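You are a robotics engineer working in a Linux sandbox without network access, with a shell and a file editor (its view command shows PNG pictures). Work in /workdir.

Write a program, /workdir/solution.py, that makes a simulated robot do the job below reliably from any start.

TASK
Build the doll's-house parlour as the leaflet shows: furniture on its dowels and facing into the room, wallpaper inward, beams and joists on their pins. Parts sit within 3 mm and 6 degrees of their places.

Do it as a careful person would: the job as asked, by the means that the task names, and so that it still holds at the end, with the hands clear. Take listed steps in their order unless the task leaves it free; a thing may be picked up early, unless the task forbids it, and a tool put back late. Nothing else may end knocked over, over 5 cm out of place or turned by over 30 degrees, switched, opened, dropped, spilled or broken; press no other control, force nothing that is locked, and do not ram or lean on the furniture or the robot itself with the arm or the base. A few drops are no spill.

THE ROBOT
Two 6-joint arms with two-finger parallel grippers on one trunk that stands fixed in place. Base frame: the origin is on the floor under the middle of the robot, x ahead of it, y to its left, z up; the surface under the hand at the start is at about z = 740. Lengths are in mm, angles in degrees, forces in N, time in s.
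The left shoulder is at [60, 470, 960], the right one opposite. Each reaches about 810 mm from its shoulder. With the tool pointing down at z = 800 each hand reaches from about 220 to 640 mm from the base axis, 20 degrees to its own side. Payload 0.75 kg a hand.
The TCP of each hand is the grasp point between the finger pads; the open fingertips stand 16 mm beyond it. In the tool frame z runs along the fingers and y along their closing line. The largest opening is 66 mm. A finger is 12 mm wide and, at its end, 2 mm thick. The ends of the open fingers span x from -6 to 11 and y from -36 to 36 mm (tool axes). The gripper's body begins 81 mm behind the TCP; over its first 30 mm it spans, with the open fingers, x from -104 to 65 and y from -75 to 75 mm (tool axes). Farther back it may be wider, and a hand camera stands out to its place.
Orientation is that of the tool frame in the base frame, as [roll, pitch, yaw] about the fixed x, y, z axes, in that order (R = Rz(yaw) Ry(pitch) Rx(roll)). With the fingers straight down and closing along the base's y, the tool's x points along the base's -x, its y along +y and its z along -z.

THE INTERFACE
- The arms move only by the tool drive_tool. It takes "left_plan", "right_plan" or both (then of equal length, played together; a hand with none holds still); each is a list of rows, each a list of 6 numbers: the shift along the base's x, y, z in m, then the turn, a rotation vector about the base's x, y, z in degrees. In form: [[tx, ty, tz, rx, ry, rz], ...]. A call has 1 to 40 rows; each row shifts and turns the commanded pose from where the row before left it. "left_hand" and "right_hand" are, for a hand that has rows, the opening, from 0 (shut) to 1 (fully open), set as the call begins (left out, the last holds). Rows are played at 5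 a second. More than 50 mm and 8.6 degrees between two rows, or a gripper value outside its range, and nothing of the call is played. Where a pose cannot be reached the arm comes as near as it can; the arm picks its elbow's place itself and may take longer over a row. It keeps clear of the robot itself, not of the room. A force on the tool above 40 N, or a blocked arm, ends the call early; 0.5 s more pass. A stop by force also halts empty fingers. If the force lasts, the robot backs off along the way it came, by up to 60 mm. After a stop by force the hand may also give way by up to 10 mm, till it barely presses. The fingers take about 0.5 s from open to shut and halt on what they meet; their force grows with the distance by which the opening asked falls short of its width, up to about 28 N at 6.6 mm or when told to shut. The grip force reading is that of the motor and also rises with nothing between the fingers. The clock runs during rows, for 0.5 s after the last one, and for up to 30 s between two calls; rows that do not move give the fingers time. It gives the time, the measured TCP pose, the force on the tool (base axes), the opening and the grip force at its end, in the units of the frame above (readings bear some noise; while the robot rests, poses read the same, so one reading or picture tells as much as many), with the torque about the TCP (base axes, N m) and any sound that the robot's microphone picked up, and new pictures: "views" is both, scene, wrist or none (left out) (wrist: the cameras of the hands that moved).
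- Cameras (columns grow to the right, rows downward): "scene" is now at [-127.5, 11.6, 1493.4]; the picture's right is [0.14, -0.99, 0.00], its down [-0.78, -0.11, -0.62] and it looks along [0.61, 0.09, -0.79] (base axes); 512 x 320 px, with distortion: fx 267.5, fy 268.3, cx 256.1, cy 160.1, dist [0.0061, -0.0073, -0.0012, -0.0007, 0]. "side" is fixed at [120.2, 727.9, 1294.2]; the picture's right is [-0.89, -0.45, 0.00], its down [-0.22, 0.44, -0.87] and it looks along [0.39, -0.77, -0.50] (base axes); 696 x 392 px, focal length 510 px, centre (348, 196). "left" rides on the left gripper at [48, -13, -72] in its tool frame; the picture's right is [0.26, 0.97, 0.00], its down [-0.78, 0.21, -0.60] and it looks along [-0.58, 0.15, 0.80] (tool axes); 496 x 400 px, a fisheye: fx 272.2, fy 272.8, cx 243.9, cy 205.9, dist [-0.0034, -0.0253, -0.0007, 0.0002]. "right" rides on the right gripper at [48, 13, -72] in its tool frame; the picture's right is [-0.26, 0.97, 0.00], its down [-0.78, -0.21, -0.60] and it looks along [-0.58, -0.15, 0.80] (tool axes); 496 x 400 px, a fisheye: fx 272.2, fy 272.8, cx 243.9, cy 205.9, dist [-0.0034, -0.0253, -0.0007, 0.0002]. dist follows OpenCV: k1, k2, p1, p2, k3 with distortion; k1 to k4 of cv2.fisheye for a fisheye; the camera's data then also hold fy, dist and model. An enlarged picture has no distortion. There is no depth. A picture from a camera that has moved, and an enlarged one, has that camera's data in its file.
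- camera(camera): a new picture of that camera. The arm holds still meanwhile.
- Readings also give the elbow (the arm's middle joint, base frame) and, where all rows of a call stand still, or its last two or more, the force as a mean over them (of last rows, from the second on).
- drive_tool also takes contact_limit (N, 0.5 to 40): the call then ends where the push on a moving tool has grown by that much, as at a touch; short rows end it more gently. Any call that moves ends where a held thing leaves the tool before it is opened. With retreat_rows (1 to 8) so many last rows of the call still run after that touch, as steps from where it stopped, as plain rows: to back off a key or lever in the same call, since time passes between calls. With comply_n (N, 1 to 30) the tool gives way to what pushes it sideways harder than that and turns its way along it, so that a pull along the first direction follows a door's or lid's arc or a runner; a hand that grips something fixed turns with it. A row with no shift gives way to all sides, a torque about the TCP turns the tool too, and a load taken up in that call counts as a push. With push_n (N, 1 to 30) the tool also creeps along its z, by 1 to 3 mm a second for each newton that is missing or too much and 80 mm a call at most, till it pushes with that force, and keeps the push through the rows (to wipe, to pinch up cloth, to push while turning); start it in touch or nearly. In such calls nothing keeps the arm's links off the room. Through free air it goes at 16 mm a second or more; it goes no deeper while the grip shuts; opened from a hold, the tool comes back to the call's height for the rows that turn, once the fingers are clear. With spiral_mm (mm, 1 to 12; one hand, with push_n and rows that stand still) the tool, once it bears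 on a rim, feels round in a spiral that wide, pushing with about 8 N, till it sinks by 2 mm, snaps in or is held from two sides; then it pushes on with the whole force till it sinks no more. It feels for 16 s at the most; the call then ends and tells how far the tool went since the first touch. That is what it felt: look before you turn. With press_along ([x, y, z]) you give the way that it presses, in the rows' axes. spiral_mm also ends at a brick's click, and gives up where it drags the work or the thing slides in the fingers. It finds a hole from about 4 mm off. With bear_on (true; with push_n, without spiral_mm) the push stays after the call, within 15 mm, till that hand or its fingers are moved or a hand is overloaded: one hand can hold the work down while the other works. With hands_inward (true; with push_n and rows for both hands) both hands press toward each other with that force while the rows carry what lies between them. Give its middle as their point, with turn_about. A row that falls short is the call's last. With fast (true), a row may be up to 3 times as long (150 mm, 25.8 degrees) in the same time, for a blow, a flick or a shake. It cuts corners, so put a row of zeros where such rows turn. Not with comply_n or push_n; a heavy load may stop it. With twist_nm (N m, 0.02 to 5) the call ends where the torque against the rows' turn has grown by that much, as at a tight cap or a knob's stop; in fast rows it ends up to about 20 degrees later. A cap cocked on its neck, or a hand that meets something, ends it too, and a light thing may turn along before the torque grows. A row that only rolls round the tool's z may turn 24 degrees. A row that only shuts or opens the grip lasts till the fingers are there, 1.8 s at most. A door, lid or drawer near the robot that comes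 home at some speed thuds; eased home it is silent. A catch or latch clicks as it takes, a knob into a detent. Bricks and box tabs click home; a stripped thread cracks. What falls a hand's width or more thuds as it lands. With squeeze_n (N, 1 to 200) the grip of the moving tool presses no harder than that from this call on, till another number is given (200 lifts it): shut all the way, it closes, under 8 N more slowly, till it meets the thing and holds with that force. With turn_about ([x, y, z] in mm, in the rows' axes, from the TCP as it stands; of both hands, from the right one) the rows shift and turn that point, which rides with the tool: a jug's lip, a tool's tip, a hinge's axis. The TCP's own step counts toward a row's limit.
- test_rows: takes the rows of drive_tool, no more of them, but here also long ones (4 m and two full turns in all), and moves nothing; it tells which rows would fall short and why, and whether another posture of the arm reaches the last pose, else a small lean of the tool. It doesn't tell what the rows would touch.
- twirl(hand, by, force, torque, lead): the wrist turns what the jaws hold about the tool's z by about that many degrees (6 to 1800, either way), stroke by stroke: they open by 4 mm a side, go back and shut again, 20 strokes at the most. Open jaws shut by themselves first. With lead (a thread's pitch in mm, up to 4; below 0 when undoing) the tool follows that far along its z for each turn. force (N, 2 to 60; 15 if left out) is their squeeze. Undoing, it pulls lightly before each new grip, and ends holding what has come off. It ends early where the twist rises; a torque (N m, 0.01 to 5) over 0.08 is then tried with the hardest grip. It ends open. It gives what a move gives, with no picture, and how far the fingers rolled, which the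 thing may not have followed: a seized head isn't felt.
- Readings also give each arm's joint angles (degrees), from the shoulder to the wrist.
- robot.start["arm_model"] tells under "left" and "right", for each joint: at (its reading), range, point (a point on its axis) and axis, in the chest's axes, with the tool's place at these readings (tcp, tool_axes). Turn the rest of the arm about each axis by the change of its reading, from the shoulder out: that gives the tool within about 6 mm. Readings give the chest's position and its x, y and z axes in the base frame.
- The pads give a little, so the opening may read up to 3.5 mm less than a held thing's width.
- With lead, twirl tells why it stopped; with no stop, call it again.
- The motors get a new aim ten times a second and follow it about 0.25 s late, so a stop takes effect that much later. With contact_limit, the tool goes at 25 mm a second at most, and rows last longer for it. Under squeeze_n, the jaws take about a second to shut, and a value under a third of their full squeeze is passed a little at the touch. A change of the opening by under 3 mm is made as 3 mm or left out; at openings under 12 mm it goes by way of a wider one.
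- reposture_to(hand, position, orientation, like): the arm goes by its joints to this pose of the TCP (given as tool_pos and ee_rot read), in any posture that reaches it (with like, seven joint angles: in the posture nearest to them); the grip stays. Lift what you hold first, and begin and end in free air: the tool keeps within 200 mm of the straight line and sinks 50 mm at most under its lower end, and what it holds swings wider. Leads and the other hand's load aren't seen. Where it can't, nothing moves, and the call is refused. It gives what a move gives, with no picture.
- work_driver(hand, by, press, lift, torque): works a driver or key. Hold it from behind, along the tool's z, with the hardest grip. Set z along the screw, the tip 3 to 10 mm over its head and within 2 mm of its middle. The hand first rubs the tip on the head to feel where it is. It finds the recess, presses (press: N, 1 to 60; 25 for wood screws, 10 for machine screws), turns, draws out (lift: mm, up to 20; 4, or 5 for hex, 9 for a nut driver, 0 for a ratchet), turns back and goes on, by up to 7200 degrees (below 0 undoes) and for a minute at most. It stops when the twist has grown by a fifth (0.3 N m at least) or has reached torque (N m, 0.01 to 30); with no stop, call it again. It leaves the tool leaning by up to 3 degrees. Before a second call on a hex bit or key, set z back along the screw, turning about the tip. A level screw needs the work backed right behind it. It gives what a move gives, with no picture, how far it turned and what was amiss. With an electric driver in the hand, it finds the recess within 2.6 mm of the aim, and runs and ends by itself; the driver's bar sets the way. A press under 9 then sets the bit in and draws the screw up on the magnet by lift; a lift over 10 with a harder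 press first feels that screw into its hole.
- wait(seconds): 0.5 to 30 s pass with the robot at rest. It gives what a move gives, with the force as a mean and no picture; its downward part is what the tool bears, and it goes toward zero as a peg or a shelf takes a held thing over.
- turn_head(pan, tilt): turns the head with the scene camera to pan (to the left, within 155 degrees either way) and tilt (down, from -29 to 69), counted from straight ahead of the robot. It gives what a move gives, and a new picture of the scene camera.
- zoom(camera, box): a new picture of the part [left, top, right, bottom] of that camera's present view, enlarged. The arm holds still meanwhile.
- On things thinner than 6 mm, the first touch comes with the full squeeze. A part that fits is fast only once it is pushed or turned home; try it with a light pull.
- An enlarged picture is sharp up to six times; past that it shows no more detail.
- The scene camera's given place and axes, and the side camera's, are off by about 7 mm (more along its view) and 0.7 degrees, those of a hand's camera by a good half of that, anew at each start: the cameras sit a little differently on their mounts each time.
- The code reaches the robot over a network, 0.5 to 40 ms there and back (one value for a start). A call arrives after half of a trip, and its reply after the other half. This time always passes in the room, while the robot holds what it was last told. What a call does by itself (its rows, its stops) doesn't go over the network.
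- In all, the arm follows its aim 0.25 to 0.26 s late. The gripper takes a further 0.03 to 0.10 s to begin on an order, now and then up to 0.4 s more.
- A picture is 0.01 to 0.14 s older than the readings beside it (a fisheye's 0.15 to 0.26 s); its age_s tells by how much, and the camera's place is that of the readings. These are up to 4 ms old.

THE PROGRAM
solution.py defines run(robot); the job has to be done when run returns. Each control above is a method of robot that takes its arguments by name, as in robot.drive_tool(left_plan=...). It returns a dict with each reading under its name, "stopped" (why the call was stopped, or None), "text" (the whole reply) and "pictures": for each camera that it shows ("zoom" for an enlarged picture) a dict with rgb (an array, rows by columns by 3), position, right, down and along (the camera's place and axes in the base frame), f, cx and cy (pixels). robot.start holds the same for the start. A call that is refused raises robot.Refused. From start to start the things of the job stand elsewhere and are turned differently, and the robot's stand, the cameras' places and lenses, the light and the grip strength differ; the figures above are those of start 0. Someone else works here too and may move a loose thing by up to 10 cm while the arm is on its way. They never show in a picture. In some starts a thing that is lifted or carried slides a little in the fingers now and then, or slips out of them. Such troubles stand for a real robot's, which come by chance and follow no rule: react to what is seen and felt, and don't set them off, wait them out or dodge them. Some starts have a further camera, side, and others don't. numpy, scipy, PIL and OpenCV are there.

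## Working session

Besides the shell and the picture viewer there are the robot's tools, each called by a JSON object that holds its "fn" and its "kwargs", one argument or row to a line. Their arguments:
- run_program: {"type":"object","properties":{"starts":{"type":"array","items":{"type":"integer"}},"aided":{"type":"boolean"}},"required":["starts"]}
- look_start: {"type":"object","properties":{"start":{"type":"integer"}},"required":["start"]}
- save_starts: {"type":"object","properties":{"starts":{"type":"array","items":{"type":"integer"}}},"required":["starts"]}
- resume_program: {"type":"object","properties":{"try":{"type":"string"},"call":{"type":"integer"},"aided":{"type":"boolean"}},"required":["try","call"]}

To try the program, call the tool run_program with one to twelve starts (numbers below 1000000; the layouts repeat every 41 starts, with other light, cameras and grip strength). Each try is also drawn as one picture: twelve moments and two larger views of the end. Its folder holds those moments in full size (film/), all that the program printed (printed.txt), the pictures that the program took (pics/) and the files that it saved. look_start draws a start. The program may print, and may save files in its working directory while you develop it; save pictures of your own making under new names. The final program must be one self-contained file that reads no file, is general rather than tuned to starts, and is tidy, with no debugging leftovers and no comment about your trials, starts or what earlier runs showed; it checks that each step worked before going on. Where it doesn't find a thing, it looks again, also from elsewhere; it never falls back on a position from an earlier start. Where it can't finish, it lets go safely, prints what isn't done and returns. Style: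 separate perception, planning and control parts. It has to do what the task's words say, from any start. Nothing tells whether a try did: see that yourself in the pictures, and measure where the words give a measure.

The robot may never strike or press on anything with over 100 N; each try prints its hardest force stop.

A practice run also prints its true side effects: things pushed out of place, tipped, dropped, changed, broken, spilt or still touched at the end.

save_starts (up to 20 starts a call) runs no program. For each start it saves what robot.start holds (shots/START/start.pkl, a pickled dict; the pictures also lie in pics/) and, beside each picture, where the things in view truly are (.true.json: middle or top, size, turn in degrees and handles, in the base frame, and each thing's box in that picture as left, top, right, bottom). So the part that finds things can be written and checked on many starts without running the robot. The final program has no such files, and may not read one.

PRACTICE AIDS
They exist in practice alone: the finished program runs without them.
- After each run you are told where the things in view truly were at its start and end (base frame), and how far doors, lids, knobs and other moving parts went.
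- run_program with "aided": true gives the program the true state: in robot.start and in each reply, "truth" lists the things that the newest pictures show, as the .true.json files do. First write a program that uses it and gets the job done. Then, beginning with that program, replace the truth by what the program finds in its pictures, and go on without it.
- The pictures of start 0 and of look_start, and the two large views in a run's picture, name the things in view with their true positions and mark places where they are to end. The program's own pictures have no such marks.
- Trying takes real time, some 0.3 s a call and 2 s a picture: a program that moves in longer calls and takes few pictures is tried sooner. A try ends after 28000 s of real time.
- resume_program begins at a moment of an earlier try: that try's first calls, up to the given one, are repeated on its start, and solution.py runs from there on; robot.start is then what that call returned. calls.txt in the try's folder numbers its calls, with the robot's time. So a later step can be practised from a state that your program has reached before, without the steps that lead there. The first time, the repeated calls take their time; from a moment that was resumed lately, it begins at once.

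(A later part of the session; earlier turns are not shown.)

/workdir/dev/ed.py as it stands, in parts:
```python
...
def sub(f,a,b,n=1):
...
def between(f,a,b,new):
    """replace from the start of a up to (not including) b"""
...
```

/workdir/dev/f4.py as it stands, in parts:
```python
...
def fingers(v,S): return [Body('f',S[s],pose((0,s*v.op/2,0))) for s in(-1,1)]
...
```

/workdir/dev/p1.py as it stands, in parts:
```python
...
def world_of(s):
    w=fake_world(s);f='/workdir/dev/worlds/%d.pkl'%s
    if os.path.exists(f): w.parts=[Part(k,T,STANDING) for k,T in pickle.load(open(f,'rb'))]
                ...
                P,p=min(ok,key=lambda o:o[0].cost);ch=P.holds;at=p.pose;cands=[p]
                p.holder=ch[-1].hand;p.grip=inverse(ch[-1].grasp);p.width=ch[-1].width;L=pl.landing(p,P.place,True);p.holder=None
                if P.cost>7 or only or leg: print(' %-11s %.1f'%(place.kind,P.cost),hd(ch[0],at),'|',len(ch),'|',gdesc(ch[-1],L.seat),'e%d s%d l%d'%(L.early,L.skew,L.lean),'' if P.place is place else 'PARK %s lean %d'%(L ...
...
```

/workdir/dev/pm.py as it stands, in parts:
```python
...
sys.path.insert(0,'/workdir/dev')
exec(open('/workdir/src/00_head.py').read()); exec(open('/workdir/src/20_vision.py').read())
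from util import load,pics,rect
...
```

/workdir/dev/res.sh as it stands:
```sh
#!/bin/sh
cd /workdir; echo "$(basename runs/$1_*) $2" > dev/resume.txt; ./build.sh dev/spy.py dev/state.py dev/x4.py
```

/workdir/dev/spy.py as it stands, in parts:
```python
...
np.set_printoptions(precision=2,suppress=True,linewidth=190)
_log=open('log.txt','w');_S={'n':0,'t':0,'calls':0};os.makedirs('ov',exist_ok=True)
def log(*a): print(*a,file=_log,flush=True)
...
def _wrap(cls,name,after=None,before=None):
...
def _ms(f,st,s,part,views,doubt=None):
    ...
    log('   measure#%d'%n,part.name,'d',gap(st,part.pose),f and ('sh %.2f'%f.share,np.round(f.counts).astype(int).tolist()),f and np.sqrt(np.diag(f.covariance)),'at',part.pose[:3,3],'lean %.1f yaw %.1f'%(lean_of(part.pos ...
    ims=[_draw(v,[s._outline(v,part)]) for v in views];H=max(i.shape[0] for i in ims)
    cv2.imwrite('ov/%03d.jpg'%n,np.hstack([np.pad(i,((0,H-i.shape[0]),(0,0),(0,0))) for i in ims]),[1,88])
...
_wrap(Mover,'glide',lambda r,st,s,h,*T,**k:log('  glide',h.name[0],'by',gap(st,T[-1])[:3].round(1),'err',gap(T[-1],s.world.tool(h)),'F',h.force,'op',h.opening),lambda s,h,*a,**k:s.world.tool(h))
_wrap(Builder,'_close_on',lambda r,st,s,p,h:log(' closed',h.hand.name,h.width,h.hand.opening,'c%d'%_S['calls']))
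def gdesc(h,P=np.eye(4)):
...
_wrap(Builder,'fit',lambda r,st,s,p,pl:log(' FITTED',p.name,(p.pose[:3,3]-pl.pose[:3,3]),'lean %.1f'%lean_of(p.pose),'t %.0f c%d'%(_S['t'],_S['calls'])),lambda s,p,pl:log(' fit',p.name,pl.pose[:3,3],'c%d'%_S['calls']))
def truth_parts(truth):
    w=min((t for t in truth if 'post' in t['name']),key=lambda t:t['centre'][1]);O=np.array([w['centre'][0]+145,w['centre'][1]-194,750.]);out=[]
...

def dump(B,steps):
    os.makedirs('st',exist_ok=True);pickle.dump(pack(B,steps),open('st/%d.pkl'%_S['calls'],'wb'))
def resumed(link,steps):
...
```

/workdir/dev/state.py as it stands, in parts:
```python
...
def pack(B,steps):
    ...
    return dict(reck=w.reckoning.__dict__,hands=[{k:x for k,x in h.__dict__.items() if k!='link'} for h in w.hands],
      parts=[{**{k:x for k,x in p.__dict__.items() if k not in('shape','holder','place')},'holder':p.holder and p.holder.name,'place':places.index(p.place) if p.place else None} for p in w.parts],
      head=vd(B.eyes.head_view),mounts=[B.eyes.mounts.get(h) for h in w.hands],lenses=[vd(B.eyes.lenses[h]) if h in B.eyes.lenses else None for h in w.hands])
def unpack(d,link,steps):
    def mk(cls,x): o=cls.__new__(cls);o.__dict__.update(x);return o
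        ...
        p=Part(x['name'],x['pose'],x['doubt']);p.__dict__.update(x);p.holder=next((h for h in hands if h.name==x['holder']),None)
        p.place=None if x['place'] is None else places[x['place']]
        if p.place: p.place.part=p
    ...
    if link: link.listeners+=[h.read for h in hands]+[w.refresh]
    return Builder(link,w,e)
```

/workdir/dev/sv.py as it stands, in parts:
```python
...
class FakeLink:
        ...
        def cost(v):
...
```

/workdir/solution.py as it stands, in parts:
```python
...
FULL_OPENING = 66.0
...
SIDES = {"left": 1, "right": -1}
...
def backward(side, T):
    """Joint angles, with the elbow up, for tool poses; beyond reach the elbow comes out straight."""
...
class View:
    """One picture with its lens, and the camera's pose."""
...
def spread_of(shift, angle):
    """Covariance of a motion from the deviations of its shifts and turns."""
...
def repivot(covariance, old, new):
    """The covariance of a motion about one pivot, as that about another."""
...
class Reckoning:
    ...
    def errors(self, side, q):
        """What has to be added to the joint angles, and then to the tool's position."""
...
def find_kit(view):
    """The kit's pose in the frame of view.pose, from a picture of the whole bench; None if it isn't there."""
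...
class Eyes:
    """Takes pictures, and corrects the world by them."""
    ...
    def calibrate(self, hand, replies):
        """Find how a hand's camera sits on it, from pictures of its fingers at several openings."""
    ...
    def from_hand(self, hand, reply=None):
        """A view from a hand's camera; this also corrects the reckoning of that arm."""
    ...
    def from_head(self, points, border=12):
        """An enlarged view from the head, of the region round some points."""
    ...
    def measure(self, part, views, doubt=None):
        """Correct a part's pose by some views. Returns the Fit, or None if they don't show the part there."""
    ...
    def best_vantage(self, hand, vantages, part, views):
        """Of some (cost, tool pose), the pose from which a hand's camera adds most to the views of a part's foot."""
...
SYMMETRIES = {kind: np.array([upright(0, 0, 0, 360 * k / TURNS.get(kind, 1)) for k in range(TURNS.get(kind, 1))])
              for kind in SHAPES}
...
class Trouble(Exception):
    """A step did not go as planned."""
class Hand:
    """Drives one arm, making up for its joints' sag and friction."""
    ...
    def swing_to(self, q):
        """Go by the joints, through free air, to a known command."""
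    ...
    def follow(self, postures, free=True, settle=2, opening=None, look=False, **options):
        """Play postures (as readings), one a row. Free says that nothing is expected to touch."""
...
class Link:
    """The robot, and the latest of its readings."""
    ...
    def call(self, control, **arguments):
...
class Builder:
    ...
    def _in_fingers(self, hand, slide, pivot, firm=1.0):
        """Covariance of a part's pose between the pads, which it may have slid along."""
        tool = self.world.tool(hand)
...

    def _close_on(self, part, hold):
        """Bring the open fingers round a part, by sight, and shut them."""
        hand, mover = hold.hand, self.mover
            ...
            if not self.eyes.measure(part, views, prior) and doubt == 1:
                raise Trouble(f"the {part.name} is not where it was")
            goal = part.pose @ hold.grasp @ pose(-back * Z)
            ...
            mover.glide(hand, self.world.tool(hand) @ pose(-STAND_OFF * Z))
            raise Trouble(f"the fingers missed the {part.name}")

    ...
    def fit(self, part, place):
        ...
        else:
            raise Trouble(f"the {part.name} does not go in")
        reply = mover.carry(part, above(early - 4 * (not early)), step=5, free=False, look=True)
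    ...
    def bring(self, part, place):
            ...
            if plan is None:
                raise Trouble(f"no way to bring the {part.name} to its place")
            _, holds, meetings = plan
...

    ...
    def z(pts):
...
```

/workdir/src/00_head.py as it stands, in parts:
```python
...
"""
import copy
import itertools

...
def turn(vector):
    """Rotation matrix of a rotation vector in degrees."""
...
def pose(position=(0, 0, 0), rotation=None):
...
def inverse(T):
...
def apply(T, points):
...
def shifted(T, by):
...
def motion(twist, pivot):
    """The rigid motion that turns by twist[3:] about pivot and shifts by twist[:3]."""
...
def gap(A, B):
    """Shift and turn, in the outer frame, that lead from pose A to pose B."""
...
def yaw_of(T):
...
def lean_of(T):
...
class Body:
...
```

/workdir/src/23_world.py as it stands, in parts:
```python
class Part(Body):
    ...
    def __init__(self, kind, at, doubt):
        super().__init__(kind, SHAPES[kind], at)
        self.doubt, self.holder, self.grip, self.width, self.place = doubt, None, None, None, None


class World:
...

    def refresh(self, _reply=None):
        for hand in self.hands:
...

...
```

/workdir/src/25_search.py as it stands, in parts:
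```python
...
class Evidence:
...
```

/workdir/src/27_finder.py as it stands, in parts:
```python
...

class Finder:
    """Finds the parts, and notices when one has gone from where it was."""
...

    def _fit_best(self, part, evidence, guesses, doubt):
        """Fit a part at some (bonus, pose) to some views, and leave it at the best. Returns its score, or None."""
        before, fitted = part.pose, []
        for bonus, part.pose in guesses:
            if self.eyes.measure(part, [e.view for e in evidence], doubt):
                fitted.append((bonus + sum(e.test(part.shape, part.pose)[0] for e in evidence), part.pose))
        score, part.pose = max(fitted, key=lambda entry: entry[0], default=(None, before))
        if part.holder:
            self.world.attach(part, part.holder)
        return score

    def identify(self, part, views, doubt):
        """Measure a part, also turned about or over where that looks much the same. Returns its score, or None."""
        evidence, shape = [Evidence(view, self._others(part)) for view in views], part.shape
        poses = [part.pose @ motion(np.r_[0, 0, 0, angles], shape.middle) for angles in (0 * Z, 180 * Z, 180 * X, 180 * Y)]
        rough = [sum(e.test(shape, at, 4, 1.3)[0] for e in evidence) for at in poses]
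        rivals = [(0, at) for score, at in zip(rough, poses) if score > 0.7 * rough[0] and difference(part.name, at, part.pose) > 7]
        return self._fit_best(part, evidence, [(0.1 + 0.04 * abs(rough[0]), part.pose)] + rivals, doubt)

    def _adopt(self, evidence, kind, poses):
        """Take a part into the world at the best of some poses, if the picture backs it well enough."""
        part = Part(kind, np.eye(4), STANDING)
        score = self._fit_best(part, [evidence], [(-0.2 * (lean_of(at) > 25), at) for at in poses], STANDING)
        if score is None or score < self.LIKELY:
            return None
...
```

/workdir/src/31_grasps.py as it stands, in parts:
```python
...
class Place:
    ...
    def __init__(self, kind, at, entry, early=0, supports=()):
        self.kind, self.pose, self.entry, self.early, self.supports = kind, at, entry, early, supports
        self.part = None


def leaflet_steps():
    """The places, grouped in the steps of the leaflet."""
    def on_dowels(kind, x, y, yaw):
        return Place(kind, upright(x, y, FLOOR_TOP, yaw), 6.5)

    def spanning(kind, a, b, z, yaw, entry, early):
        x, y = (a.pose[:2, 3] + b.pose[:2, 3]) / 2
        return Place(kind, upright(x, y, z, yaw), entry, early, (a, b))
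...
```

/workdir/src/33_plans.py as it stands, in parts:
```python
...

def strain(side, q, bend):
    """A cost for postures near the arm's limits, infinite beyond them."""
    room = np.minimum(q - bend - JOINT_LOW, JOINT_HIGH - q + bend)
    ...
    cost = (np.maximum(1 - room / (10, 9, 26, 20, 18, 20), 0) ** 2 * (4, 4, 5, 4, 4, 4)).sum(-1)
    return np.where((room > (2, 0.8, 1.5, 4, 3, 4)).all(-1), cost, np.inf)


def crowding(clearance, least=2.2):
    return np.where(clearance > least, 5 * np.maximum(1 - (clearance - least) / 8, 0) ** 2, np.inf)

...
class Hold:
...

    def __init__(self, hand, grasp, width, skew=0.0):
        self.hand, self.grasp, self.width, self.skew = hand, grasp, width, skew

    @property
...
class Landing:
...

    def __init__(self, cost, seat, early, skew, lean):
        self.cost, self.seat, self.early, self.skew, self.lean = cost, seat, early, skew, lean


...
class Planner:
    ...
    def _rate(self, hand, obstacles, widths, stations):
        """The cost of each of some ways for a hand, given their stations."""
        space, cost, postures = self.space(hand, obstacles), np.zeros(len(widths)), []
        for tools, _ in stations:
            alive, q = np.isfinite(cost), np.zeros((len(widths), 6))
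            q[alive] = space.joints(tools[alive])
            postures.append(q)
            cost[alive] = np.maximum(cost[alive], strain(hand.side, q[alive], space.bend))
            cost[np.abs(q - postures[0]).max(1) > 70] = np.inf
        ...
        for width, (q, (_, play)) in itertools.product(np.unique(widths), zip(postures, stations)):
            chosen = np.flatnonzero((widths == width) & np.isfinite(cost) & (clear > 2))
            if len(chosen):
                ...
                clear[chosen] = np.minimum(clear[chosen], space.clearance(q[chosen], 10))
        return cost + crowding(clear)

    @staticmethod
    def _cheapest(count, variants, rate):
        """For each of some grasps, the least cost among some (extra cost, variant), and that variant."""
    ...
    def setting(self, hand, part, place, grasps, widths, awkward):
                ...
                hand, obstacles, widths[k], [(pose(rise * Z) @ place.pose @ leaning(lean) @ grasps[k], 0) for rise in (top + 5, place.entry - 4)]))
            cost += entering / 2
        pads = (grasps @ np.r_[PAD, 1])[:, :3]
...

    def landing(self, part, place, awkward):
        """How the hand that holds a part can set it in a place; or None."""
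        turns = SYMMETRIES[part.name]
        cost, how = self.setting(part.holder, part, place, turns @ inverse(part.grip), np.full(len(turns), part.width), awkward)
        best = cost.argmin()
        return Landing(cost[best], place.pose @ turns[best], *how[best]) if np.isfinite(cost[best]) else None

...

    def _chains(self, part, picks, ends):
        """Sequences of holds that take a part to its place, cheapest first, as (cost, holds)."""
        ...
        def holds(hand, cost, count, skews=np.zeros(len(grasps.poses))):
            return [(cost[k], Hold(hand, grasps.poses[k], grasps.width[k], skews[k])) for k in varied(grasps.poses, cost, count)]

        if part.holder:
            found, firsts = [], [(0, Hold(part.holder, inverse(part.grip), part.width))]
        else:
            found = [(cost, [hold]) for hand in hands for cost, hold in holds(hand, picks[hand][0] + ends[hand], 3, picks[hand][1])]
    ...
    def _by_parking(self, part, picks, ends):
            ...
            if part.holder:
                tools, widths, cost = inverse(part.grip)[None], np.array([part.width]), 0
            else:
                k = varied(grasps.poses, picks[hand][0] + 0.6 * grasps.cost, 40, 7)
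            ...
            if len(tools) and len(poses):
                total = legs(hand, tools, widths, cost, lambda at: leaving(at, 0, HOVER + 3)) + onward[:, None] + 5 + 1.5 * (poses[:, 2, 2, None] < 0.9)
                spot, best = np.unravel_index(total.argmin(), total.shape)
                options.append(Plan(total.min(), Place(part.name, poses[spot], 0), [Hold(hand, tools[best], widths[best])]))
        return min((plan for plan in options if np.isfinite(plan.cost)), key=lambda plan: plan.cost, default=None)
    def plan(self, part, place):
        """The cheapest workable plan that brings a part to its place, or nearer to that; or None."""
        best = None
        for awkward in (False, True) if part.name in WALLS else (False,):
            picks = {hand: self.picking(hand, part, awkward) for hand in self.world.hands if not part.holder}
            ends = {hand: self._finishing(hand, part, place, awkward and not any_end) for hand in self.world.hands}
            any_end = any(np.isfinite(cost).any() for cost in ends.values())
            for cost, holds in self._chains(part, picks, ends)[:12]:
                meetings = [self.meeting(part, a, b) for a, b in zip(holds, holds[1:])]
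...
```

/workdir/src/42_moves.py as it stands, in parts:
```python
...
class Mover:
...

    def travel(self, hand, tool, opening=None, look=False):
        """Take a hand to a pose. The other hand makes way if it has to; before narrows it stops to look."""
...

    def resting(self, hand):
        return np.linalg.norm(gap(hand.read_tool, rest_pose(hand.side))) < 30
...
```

```bash
cd /workdir; cat > /tmp/e.py <<'E'
import sys;sys.path.insert(0,'/workdir/dev')
from ed import *
f='src/23_world.py'
sub(f,'self.doubt, self.holder, self.grip, self.width, self.place = doubt, None, None, None, None','self.doubt, self.holder, self.grip, self.hold, self.place = doubt, None, None, None, None')
sub(f,'''    def refresh(''','''    def loose(self):
        return [part for part in self.parts if not part.holder and not part.place]

    def unseat(self, part):
        if part.place:
            part.place.part = part.place = None

    def forget(self, part):
        self.unseat(part)
        self.parts.remove(part)

    def refresh(''')
sub(f,'''        if part.place:
            part.place.part = part.place = None
''','''        if part.place:
            part.place.part, part.place = None, None
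''')
f='src/33_plans.py'
sub(f,'''def strain(side, q, bend):
    """A cost for postures near the arm's limits, infinite beyond them."""''','''def strain(side, q, bend, leeway=0.0):
    """A cost for postures near the arm's limits, infinite beyond them."""''')
sub(f,'(room > (2, 0.8, 1.5, 4, 3, 4))','(room + leeway > (2, 0.8, 1.5, 4, 3, 4))')
sub(f,'''def crowding(clearance, least=2.2):
    return np.where(clearance > least,''','''def crowding(clearance, least=2.2, leeway=0.0):
    return np.where(clearance + leeway > least,''')
sub(f,'''    def __init__(self, hand, grasp, width, skew=0.0):
        self.hand, self.grasp, self.width, self.skew = hand, grasp, width, skew
''','''    def __init__(self, hand, grasp, width, weakness, skew=0.0):
        self.hand, self.grasp, self.width, self.weakness, self.skew = hand, grasp, width, weakness, skew
''')
sub(f,'''        space, cost, postures = self.space(hand, obstacles), np.zeros(len(widths)), []
''','''        space, cost, postures = self.space(hand, obstacles), np.zeros(len(widths)), []
        leeway = 1.3 if self.world.load(hand) and len(widths) < 25 else 0.0
''')
sub(f,'strain(hand.side, q[alive], space.bend))','strain(hand.side, q[alive], space.bend, leeway))')
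sub(f,'np.isfinite(cost) & (clear > 2))','np.isfinite(cost) & (clear > 2 - leeway))')
sub(f,'        return cost + crowding(clear)\n\n    @static','        return cost + crowding(clear, leeway=leeway)\n\n    @static')
sub(f,'cost += entering / 2','cost += 3 + entering / 2')
sub(f,'''    def landing(self, part, place, awkward):''','''    def landing(self, part, place):''')
sub(f,'np.full(len(turns), part.width), awkward)','np.full(len(turns), part.hold.width), True)')
sub(f,'def _chains(self, part, picks, ends):','def _chains(self, part, place, picks, ends):')
sub(f,'self._chains(part, picks, ends)','self._chains(part, place, picks, ends)')
sub(f,'[(cost[k], Hold(hand, grasps.poses[k], grasps.width[k], skews[k])) for k in varied(grasps.poses, cost, count)]','''[(cost[k], Hold(hand, grasps.poses[k], grasps.width[k], grasps.cost[k], skews[k]))
                    for k in varied(grasps.poses, cost, count)]''')
sub(f,'''            found, firsts = [], [(0, Hold(part.holder, inverse(part.grip), part.width))]
''','''            firsts, landing = [(0, part.hold)], self.landing(part, place)
            found = [(landing.cost + part.hold.weakness - 1.5, [part.hold])] if landing else []
''')
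sub(f,'''                tools, widths, cost = inverse(part.grip)[None], np.array([part.width]), 0
''','''                k, tools, widths, cost = [0], part.hold.grasp[None], np.array([part.hold.width]), 0
''')
sub(f,'+ 5 + 1.5 * (poses[:, 2, 2, None] < 0.9)','+ 5 + 4 * (poses[:, 2, 2, None] < 0.9)')
sub(f,'[Hold(hand, tools[best], widths[best])]','[Hold(hand, tools[best], widths[best], grasps.cost[k[best]])]')
sub(f,'''        best = None
        for awkward''','''        best = None
        if part.holder:
            part.hold.grasp = inverse(part.grip)
        for awkward''')
f='src/27_finder.py'
between(f,'    def _fit_best','    def _adopt','''    def _fit_best(self, part, evidence, guesses, doubt):
        """Fit a part at some (bonus, pose) to some views, and leave it at the best. Returns its score."""
        before, fitted = part.pose, []
        for bonus, part.pose in guesses:
            if self.eyes.measure(part, [e.view for e in evidence], doubt):
                fitted.append((bonus + sum(e.test(part.shape, part.pose)[0] for e in evidence), part.pose))
        score, part.pose = max(fitted, key=lambda entry: entry[0], default=(-1.0, before))
        if part.holder:
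            self.world.attach(part, part.holder)
        return score

    def locate(self, part, views, doubt, rivals=()):
        """Measure a part, trying also those of some rival poses that look about as likely. Returns its score."""
        evidence, shape = [Evidence(view, self._others(part)) for view in views], part.shape
        rough = [(sum(e.test(shape, at, 3, 1.4)[0] for e in evidence), at) for at in (part.pose, *rivals)]
        own = rough[0][0]
        likely = [(0, at) for score, at in distinct(part.name, rough, 4)
                  if score > own - 0.25 * abs(own) and difference(part.name, at, part.pose) > 5]
        return self._fit_best(part, evidence, [(0.1 + 0.04 * abs(own), part.pose)] + likely[:3], doubt)

''')
sub(f,'if score is None or score < self.LIKELY:','if score < self.LIKELY:')
sub(f,'''class Finder:''','''def flipped(part):
    """The poses of a part turned about or over, in which it may look much the same."""
    return [part.pose @ motion(np.r_[0, 0, 0, 180 * axis], part.shape.middle) for axis in (X, Y, Z)]


class Finder:''')
f='src/42_moves.py'
between(f,'    def travel(','    def resting(','''    def travel(self, hand, tool, opening=None, look=False, check=None):
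        """Take a hand to a pose. The other hand makes way if it has to.

        Before narrows, and before the end if there is a check to make of the view, it stops to look.
        """
        route, other = self._route(hand, tool, opening), self.world.other(hand)
        if route is None and not self.world.load(other) and not self.resting(other):
            self.rest(other)
            route = self._route(hand, tool, opening)
        if route is None:
            raise Trouble(f"no clear way for the {hand.name} hand")
        way, clear = route
        roomy = np.flatnonzero((clear > 17) & (np.linalg.norm(way[:, :3, 3] - tool[:3, 3], axis=1) > (45 if check else 0)))
        if len(roomy) > 3 and (check or clear[roomy[-1]:].min() < 12) and hand in self.eyes.mounts:
            view = self.eyes.from_hand(hand, hand.follow(self._readings(hand, way[:roomy[-1] + 1]), opening=opening, look=True))
            way = way[roomy[-1] + 1:]
            if check:
                check(view)
        return hand.follow(self._readings(hand, way), opening=opening, look=look)

''')
sub(f,'''    @staticmethod
    def open_to(''','''    def circle(self, part, at, radii):
        """Lead a held part twice round a pose, in a level spiral between two radii."""
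        offsets = [radius * turn(45 * k * Z)[0] for k, radius in enumerate(np.linspace(*radii, 16))] + [0 * Z]
        tool = at @ inverse(part.grip)
        part.holder.follow(self._readings(part.holder, [shifted(tool, offset) for offset in offsets]), free=False)

    @staticmethod
    def open_to(''')
E
python /tmp/e.py; cat > src/44_job.py <<'E'


# ======================================================================================
# Control: handling one part
# ======================================================================================

class Handler:
    """Picks a part up, passes it from hand to hand and sets it, checking each stage by sight."""

    def __init__(self, world, planner, eyes, finder, mover):
        self.world, self.planner, self.eyes, self.finder, self.mover = world, planner, eyes, finder, mover

    def _lose(self, part):
        self.world.forget(part)
        return Trouble(f"the {part.name} is not where it was")

    def _head_view(self, part):
        return self.eyes.from_head(apply(part.pose, part.shape.points))

    def _in_fingers(self, hand, slide, pivot, firm=1.3):
        """Covariance of a part's pose between the pads, which it may have slid along."""
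        tool = self.world.tool(hand)
        axes = np.kron(np.eye(2), tool[:3, :3])
        return repivot(axes @ spread_of((slide, 0.5 * firm, slide), (firm, 1.5 * slide, firm)) @ axes.T, apply(tool, PAD), pivot)

    def holds(self, part):
        return part.holder.opening > max(part.hold.width - 6, 0.8)

    def watch(self, part, slide, reply=None, helped=False):
        """Measure how a part lies in the fingers, maybe with the help of the other hand's camera. Returns the views."""
        hand = part.holder
        views = [self.eyes.from_hand(hand, reply), self._head_view(part)]
        if helped:
            views.append(self.eyes.from_hand(self.world.other(hand)))
        tool = self.world.tool(hand)
        rivals = [motion(np.r_[back * tool[:3, 2] - drop * Z, angle * tool[:3, 1]], apply(tool, PAD)) @ part.pose
                  for angle in (0, -9, 9, -20, 20) for back, drop in ((0, 0), (6, 0), (0, 7))][1:] + flipped(part)
        score = self.finder.locate(part, views, self._in_fingers(hand, slide, part.middle), rivals if slide > 1 else [])
        if not self.holds(part) or score < 0:
            raise Trouble(f"the {part.name} does not show in the {hand.name} hand")
        return views

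    def _check_approach(self, part, view):
        """Make sure that a part and its neighbours are still where they were, before the fingers go among them."""
        near = [p for p in self.world.loose() if np.linalg.norm(p.middle - part.middle) < 130 + p.shape.radius]
        gone = self.finder.gone(near, [view, self.eyes.from_head(np.vstack([apply(p.pose, p.shape.points) for p in near]))])
        for moved_part in gone:
            self.world.forget(moved_part)
        if gone:
            raise Trouble(f"the {gone[0].name} has been moved")

    def _close_on(self, part, hold):
        """Bring the open fingers round a part, by sight, and shut them."""
        hand, mover, grasp, planned = hold.hand, self.mover, hold.grasp @ skewing(hold.skew), part.pose
        reply = mover.travel(hand, part.pose @ grasp @ pose(-STAND_OFF * Z), hold.opening, look=True,
                             check=None if part.holder else lambda view: self._check_approach(part, view))
        views = [self.eyes.from_hand(hand, reply), self.eyes.from_hand(part.holder) if part.holder else self._head_view(part)]
        doubt = spread_of(2.5, 2.5) if part.holder else part.doubt
        if self.finder.locate(part, views, doubt, flipped(part)) < 0.3:
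            raise Trouble(f"the {part.name} does not show") if part.holder else self._lose(part)
        if np.linalg.norm(gap(planned @ grasp, part.pose @ grasp) * (1, 1, 1, 0.7, 0.7, 0.7)) > 11:
            raise Trouble(f"the {part.name} lies otherwise than was thought")
        for back, share in ((14, 0.3), (0, 0.15), (0, 0.15), (0, 0.15)):
            goal = part.pose @ grasp @ pose(-back * Z)
            if (np.abs((inverse(goal) @ self.world.tool(hand))[:3, 3]) < (1.8, 1.3, 1.8)).all():
                break
            self.eyes.measure(part, [self.eyes.from_hand(hand, mover.glide(hand, goal, look=True))], doubt * share)
        mover.open_to(hand, 0)
        mover.open_to(hand, 0)
        if not max(hold.width - 5, 0.8) < hand.opening < hold.width + 4.5 + 0.3 * abs(hold.skew):
            mover.open_to(hand, hold.opening)
            mover.glide(hand, self.world.tool(hand) @ pose(-STAND_OFF * Z))
            raise Trouble(f"the fingers missed the {part.name}")

    def _take(self, part, hold):
        """Shut the fingers on a part, and reckon that the pads square and centre it."""
        self._close_on(part, hold)
        grip = inverse(self.world.tool(hold.hand)) @ part.pose
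        square = motion(np.r_[0, 0, 0, np.degrees(np.cross(grip[:3, :3] @ hold.grasp[:3, 1], Y))], PAD) @ grip
        part.holder, part.hold, part.grip = hold.hand, hold, shifted(square, -apply(square, apply(hold.grasp, PAD))[1] * Y)
        self.world.refresh()

    def pick(self, part, hold):
        self._take(part, hold)
        tool = self.world.tool(hold.hand)
        reply = self.mover.glide(hold.hand, shifted(tool, 14 * Z), shifted(tool, LIFT * Z) @ pose(-4 * Z), step=4, free=False, look=True)
        self.watch(part, 2, reply)

    def pass_over(self, part, hold, meeting):
        giver, opening, mover = part.holder, part.hold.opening - 4, self.mover
        mover.travel(giver, meeting @ inverse(part.grip))
        self._take(part, hold)
        mover.open_to(giver, opening)
        mover.glide(giver, self.world.tool(giver) @ pose(-45 * Z), step=7)
        self.watch(part, 1.5, helped=True)

    def _hover(self, part, place):
        """Bring a held part over its place, and see how it lies in the fingers. Returns its Landing and the views."""
        for _ in range(3):
            landing = self.planner.landing(part, place)
            if landing is None:
                break
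            hover = landing.at(place.entry + HOVER + 8)
            views = self.watch(part, 2.5, self.mover.travel(part.holder, hover @ inverse(part.grip), look=True))
            if difference(part.name, part.pose, hover) < 5:
                return landing, views
        raise Trouble(f"the {part.name} has shifted in the fingers")

    def _let_go(self, part, rest):
        """Open the fingers and draw them back. Returns what the hand then sees."""
        hand = part.holder
        self.mover.relax(hand)
        self.mover.open_to(hand, max(part.hold.width, hand.opening) + 7)
        part.holder, part.pose, tool = None, rest, self.world.tool(hand)
        return self.eyes.from_hand(hand, self.mover.glide(
            hand, shifted(tool, Z) @ pose(-14 * Z), shifted(tool, 4 * Z) @ pose(-36 * Z), look=True))

    def put_down(self, part, place):
        landing, _ = self._hover(part, place)
        self.mover.carry(part, landing.at(-3), step=4, free=False)
        if self.finder.locate(part, [self._let_go(part, landing.seat), self._head_view(part)], STANDING) < 0.3:
            raise self._lose(part)

    def _post_watcher(self, part, place, landing, views):
        """Send the free hand to where its camera best shows a held part's foot over its place."""
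        watcher = self.world.other(part.holder)
        tools = [landing.at(height) @ inverse(part.grip) @ pose(-back * Z)
                 for height, back in ((landing.early, 0), (landing.early, 30), (place.entry, 0))]
        vantages = self.planner.vantages(watcher, apply(landing.at(place.entry + 12), (0, 0, part.shape.low[2])), tools)
        if vantages:
            self.mover.travel(watcher, self.eyes.best_vantage(watcher, vantages, part, views), FULL_OPENING)

    def _engage(self, part, place, landing):
        """Centre a part just over what takes it, and feel it in. Returns whether it has sunk."""
        mover, entry = self.mover, place.entry

        def sunk():
            return part.pose[2, 3] < landing.seat[2, 3] + entry - 2.5

        self.watch(part, 0.8, mover.carry(part, landing.at(entry + HOVER), look=True), helped=True)
        for _ in range(3):
            hover = landing.at(entry + HOVER - 1)
            if np.linalg.norm(gap(hover, part.pose)[:2]) < 0.8:
                break
            mover.carry(part, hover)
        mover.carry(part, landing.at(entry - 6), step=3, free=False)
        for radii in ((0.8, 3), (3, 5.5)):
            if not sunk():
                mover.circle(part, landing.at(entry - 6), radii)
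        return sunk()

    def _lower(self, part, place, landing):
        """Lower an engaged part to where it is let go. Returns whether it is seen to be there."""
        if landing.lean:
            part.grip = inverse(skewing(landing.skew)) @ part.grip
            self.mover.carry(part, shifted(landing.seat, (place.entry - 12) * Z), step=3, free=False)
        goal = shifted(landing.seat, landing.early * Z)
        for press in (4 * (not landing.early), 10):
            self.watch(part, 1, self.mover.carry(part, shifted(goal, -press * Z), free=False, look=True), helped=True)
            if (np.linalg.norm(gap(goal, part.pose)[:2]) < 2.2 and part.pose[2, 3] < goal[2, 3] + (4 if landing.early else 2)
                    and lean_of(part.pose) < 3):
                return True
        return False

    def fit(self, part, place):
        landing, views = self._hover(part, place)
        self._post_watcher(part, place, landing, views)
        self.watch(part, 2, helped=True)
        for _ in range(6):
            if self._engage(part, place, landing) and self._lower(part, place, landing):
                break
            self.mover.carry(part, shifted(part.pose, (landing.seat[2, 3] + place.entry + HOVER - part.pose[2, 3]) * Z), free=False)
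        else:
            raise Trouble(f"the {part.name} does not go in")
        watcher = self.world.other(part.holder)
        views = [self._let_go(part, landing.seat), self.eyes.from_hand(watcher), self._head_view(part)]
        hung = [shifted(landing.seat, rise * Z) for rise in np.arange(6, landing.early + 7, 6)]
        if self.finder.locate(part, views, spread_of((1, 1, 2), 1.5), hung + flipped(part)) < 0.2:
            raise self._lose(part)
        if not place.takes(part):
            raise Trouble(f"the {part.name} does not sit right")

    def bring(self, part, place, plan):
        for _ in range(9):
            if not part.holder:
                self.pick(part, plan.holds[0])
            elif len(plan.holds) > 1:
                self.pass_over(part, plan.holds[1], plan.meetings[0])
            elif plan.place is not place:
                self.put_down(part, plan.place)
            else:
                return self.fit(part, place)
            plan = self.planner.plan(part, place)
            if plan is None:
                break
        raise Trouble(f"no way to bring the {part.name} to its place")
E
cat > src/46_build.py <<'E'


# ======================================================================================
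# Control: the job as a whole
# ======================================================================================

def looking(side, x, y, z, heading, tilt):
    """A tool pose in the kit frame, given as for the left hand, that points down and somewhat inward."""
    return pose((x, y * side, z), turn(-heading * side * Z) @ turn(-tilt * Y) @ np.diag([-1.0, 1, -1]))


class Builder:
    """Follows the leaflet step by step, and recovers from what goes wrong."""

    ATTEMPTS = 7
    LOOKOUTS = [(-75, 75, 230, 30, 25), (-130, 250, 230, 0, 15), (-130, 450, 200, 0, 15), (-30, 300, 250, 0, 35),
                (-170, 60, 200, 60, 5), (20, 150, 260, 60, 35)]

    def __init__(self, world, eyes):
        self.world, self.eyes = world, eyes
        self.planner, self.finder = Planner(world), Finder(world, eyes)
        self.mover = Mover(world, self.planner, eyes)
        self.handler = Handler(world, self.planner, eyes, self.finder, self.mover)

    def _warm_up(self, hand):
        """Let a hand see its own fingers and the floor from two sides, to learn its errors."""
        replies = [self.mover.travel(hand, looking(hand.side, -75, 75, 200, 30, 25), FULL_OPENING, look=True)]
        replies += [self.mover.open_to(hand, opening, look=True) for opening in (40, 18)]
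        self.eyes.calibrate(hand, replies)
        self.eyes.from_hand(hand, replies[-1])
        self.eyes.from_hand(hand, self.mover.travel(hand, looking(hand.side, -100, 130, 210, 70, 35), 50, look=True))
        self.mover.rest(hand)

    def prepare(self):
        self.finder.check_slots()
        self.finder.find_missing(self.finder.overview())
        for hand in self.world.hands:
            self._warm_up(hand)
        if self.finder.missing():
            self._seek_by_hand()

    def _seek_by_hand(self):
        for hand in self.world.hands:
            for lookout in self.LOOKOUTS:
                if self.finder.missing() and not self.world.load(hand):
                    with contextlib.suppress(Trouble):
                        reply = self.mover.travel(hand, looking(hand.side, *lookout), FULL_OPENING, look=True)
                        self.finder.find_missing([self.eyes.from_hand(hand, reply)])
            if not self.world.load(hand):
                self.mover.rest(hand)

    def _seek(self):
        """Look for the parts that are missing: with the head, the arms out of its way, and then with the hands."""
        for hand in self.world.hands:
            if not self.world.load(hand):
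                self.mover.rest(hand)
        self.finder.find_missing(self.finder.overview())
        if self.finder.missing():
            self._seek_by_hand()

    def _take_stock(self, parts):
        """Forget those of some parts that the head sees gone. Returns whether there were any."""
        gone = []
        for band in (-1, 0, 1):
            group = [part for part in parts if np.clip(round(part.middle[1] / 280), -1, 1) == band]
            if group:
                gone += self.finder.gone(group, [self.eyes.from_head(np.vstack([apply(p.pose, p.shape.points) for p in group]))])
        for part in gone:
            self.world.forget(part)
        return bool(gone)

    def _recover(self):
        """After a trouble: see what the hands still hold, free them, and find what has gone astray."""
        for hand in self.world.hands:
            load = self.world.load(hand)
            if load and not self.handler.holds(load):
                self.world.forget(load)
                load = None
            if not load and not self.mover.resting(hand):
                self.mover.open_to(hand, min(hand.opening + 10, FULL_OPENING))
                self.mover.rest(hand)
        self._take_stock([part for part in self.world.parts if not part.holder])
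        if self.finder.missing():
            self._seek()

    def _choose(self, place, step):
        """The best (part, plan) for a place, with an eye to a twin place that is still to be filled."""
        parts = ([part for part in self.world.parts if part.holder and part.name == place.kind]
                 or [part for part in self.world.loose() if part.name == place.kind])
        twins = [other for other in step if other is not place and other.kind == place.kind and not other.part]
        options = []
        for part in parts:
            plan = self.planner.plan(part, place)
            if plan:
                onward = self.planner.plan(parts[part is parts[0]], twins[0]) if len(parts) == 2 == len(twins) + 1 else plan
                options.append((plan.cost + (onward.cost if onward else 40), part, plan))
        if not options:
            raise Trouble(f"no way to bring a {place.kind} to its place" if parts else f"no {place.kind} was found")
        return min(options, key=lambda option: option[0])[1:]

    def _fill(self, place, step):
        trouble = None
        for _ in range(self.ATTEMPTS):
            try:
                if trouble:
                    self._recover()
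                elif self._take_stock(self.world.loose()):
                    self._seek()
                part, plan = self._choose(place, step)
                return self.handler.bring(part, place, plan)
            except Trouble as error:
                trouble = error
                print(f"Trying again: {trouble}")
        raise trouble

    def build(self, steps):
        for _ in range(2 * sum(map(len, steps))):
            open_places = [(place, step) for step in steps for place in step if not place.part]
            if not open_places:
                return
            self._fill(*open_places[0])

    def withdraw(self):
        for hand in self.world.hands:
            self.mover.rest(hand)


def set_up(robot):
    """Move the arms out of the head's view, and find the kit."""
    link = Link(robot)
    hands = [Hand(link, name) for name in SIDES]
    link.listeners += [hand.read for hand in hands]
    for hand in hands:
        hand.swing_to(backward(hand.side, rest_pose(hand.side)))
    for pan, tilt in ((0, 46), (0, 54), (-20, 46), (20, 46), (0, 36)):
        view = View(link.call("turn_head", pan=pan, tilt=tilt)["pictures"]["scene"])
        kit = find_kit(view)
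        if kit is not None:
            world = World(kit, hands)
            link.listeners.append(world.refresh)
            return Builder(world, Eyes(link, world, view))
    raise Trouble("the kit was not found")


def run(robot):
    steps, builder = leaflet_steps(), None
    try:
        builder = set_up(robot)
        builder.prepare()
        builder.build(steps)
    except Trouble as trouble:
        print(f"Stopped: {trouble}")
    if builder:
        builder.withdraw()
    undone = [place.kind for step in steps for place in step if not place.part]
    print("Not in place: " + ", ".join(undone) if undone else "The parlour is built.")
E
cat > /tmp/e.py <<'E'
import sys;sys.path.insert(0,'/workdir/dev')
from ed import *
sub('src/00_head.py','import copy\n','import contextlib\nimport copy\n')
sub('src/31_grasps.py','''        self.part = None
''','''        self.part = None

    def takes(self, part):
        """Count a part as set here, if it lies closely enough."""
        turns = self.pose @ SYMMETRIES[self.kind]
        angle = min(np.linalg.norm(gap(at, part.pose)[3:]) for at in turns) if self.kind != "table" else lean_of(part.pose)
        if np.linalg.norm(part.middle - apply(self.pose, part.shape.middle)) < 2.6 and angle < 4.5:
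            self.part, part.place = part, self
        return self.part is part
''')
f='src/33_plans.py'
sub(f,'''    def __init__(self, cost, seat, early, skew, lean):
        self.cost, self.seat, self.early, self.skew, self.lean = cost, seat, early, skew, lean
''','''    def __init__(self, cost, seat, entry, early, skew, lean):
        self.cost, self.seat, self.entry, self.early, self.skew, self.lean = cost, seat, entry, early, skew, lean

    def at(self, height):
        """The part's pose on its way in, some way short of its seat."""
        mouth = self.seat[:3, 3] + (self.entry - 1.5) * Z
        return motion(np.r_[0, 0, 0, self.lean * self.seat[:3, 0]], mouth) @ shifted(self.seat, height * Z)
''')
sub(f,'place.pose @ turns[best], *how[best])','place.pose @ turns[best], place.entry, *how[best])')
f='dev/state.py'
sub(f,"if k not in('shape','holder','place')},","if k not in('shape','holder','place','hold')},'hold':p.hold and {**p.hold.__dict__,'hand':None},")
sub(f,"        p.place=None if","        p.hold=x['hold'] and mk(Hold,{**x['hold'],'hand':p.holder})\n        p.place=None if")
sub(f,"return Builder(link,w,e)","return Builder(w,e)")
f='dev/spy.py'
between(f,"_wrap(Builder,'_close_on'","def truth_parts",'''_wrap(Handler,'_close_on',lambda r,st,s,p,h:log(' closed',h.hand.name,round(h.width,1),h.hand.opening,'c%d'%_S['calls']))
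def gdesc(h,P=np.eye(4)):
    T=P@h.grasp;z=T[:3,2];return '%s w%.0f at%s tilt%.0f az%.0f'%(h.hand.name[0],h.width,apply(h.grasp,PAD).round().astype(int),np.degrees(np.arccos(-z[2])),np.degrees(np.arctan2(z[1],z[0])))+(' skew%d'%h.skew if h.skew else '')
_wrap(Planner,'plan',lambda r,st,s,p,pl:log(' plan',p.name,r and '%.1f %s %s'%(r.cost,[gdesc(h,p.pose if k==0 else pl.pose) for k,h in enumerate(r.holds)],'' if r.place is pl else 'PARK %s'%r.place.pose[:3,3]),'%.1fs'%(time.time()-st)),lambda *a:time.time())
_wrap(Handler,'fit',lambda r,st,s,p,pl:log(' FITTED',p.name,(p.pose[:3,3]-pl.pose[:3,3]),'lean %.1f'%lean_of(p.pose),'t %.0f c%d'%(_S['t'],_S['calls'])),lambda s,p,pl:(dump(),log(' fit',p.name,pl.pose[:3,3],'c%d'%_S['calls'])))
_wrap(Handler,'_engage',lambda r,st,s,p,pl,L:log(' ENGAGE',p.name,r,gap(L.seat,p.pose),'e%d s%d l%d'%(L.early,L.skew,L.lean),'c%d'%_S['calls']))
_wrap(Handler,'_lower',lambda r,st,s,p,pl,L:log(' LOWER',p.name,r,gap(L.seat,p.pose),'c%d'%_S['calls']))
_wrap(Mover,'circle',lambda r,st,s,p,at,rad:log('  CIRCLE',rad,'from',st,'to',gap(at,p.pose)[:3]),lambda s,p,at,rad:gap(at,p.pose)[:3])
_wrap(Finder,'locate',lambda r,st,s,p,views,*a:log('  locate',p.name,'held' if p.holder else 'free','%.2f'%r,len(views),'d',gap(st,p.pose)),lambda s,p,*a:p.pose)
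_wrap(Finder,'score',lambda r,st,s,p,v,*a:r<0.15 and log('  score',p.name,p.middle.round(),'wrist' if v.fisheye else 'head','%.2f'%r))
_wrap(Finder,'search',lambda r,st,s,k,v:log(' SEARCH',k,r and (r.middle.round(1),'lean %.0f yaw %.0f'%(lean_of(r.pose),yaw_of(r.pose))),'c%d'%_S['calls']))
_wrap(Builder,'_fill',None,lambda s,pl,step:(dump(),log('PART',pl.kind,'c%d'%_S['calls'],'cpu %.0f wall %.0f'%(time.process_time(),time.time()-_T0))))
_wrap(Builder,'_recover',None,lambda s:(dump(),log('RECOVER','c%d'%_S['calls'])))
_T0=time.time();_print=print
def print(*a,**k):
    _print(*a,**k)
    if 'file' not in k: _print('PRINT',*a,file=_log,flush=True)
''')
sub(f,'''def dump(B,steps):
    os.makedirs('st',exist_ok=True);pickle.dump(pack(B,steps),''','''def dump():
    os.makedirs('st',exist_ok=True);pickle.dump(pack(_S['B'],_S['steps']),''')
sub(f,"    ims=[_draw","    if not OVERLAYS: return\n    ims=[_draw")
sub(f,"_log=open(","OVERLAYS=os.path.exists('/workdir/dev/overlays')\n_log=open(")
E
python /tmp/e.py; cat > dev/x6.py <<'E'

def run(robot):
    steps=_S['steps']=leaflet_steps();B=None
    try:
        B=_S['B']=resumed(Link(robot),steps)
        if B is None: B=_S['B']=set_up(robot);B.prepare()
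        B.build(steps)
    except Trouble as t: print('Stopped:',t)
    except Exception: print(traceback.format_exc())
    if B: dump();B.withdraw()
    print([p.kind for s in steps for p in s if not p.part],'c%d cpu %.0f wall %.0f'%(_S['calls'],time.process_time(),time.time()-_T0))
E
sed -i 's/x4.py/x6.py/' dev/res.sh; sed -i 's/p.width=ch\[-1\].width;L=pl.landing(p,P.place,True)/p.hold=ch[-1];L=pl.landing(p,P.place)/' dev/p1.py; touch dev/overlays; ./build.sh dev/spy.py dev/state.py dev/x6.py; cd dev; OMP_NUM_THREADS=1 python p1.py 9 14 beam; python -m pyflakes ../solution.py 2>&1 | head
```

```text
start 9 [610.  20.]
 beam        14.2 r w5 at[38 -2 21] tilt60 az45 | 1 | r w5 at[38 -2 21] tilt60 az45 e0 s0 l0  4s
 beam        10.8 r w5 at[38 -2 21] tilt60 az45 | 2 | l w10 at[-10   0   5] tilt90 az-0 e0 s0 l0  1s
start 14 [560.  20.]
 beam        13.3 r w18 at[-40   0   8] tilt7 az93 | 2 | l w5 at[36  1 19] tilt70 az-0 e0 s0 l0  4s
 beam        10.7 r w5 at[36  0 21] tilt30 az-1 | 2 | l w10 at[-10   0   5] tilt90 az-0 e0 s0 l0  1s
python3.13: No module named pyflakes
```

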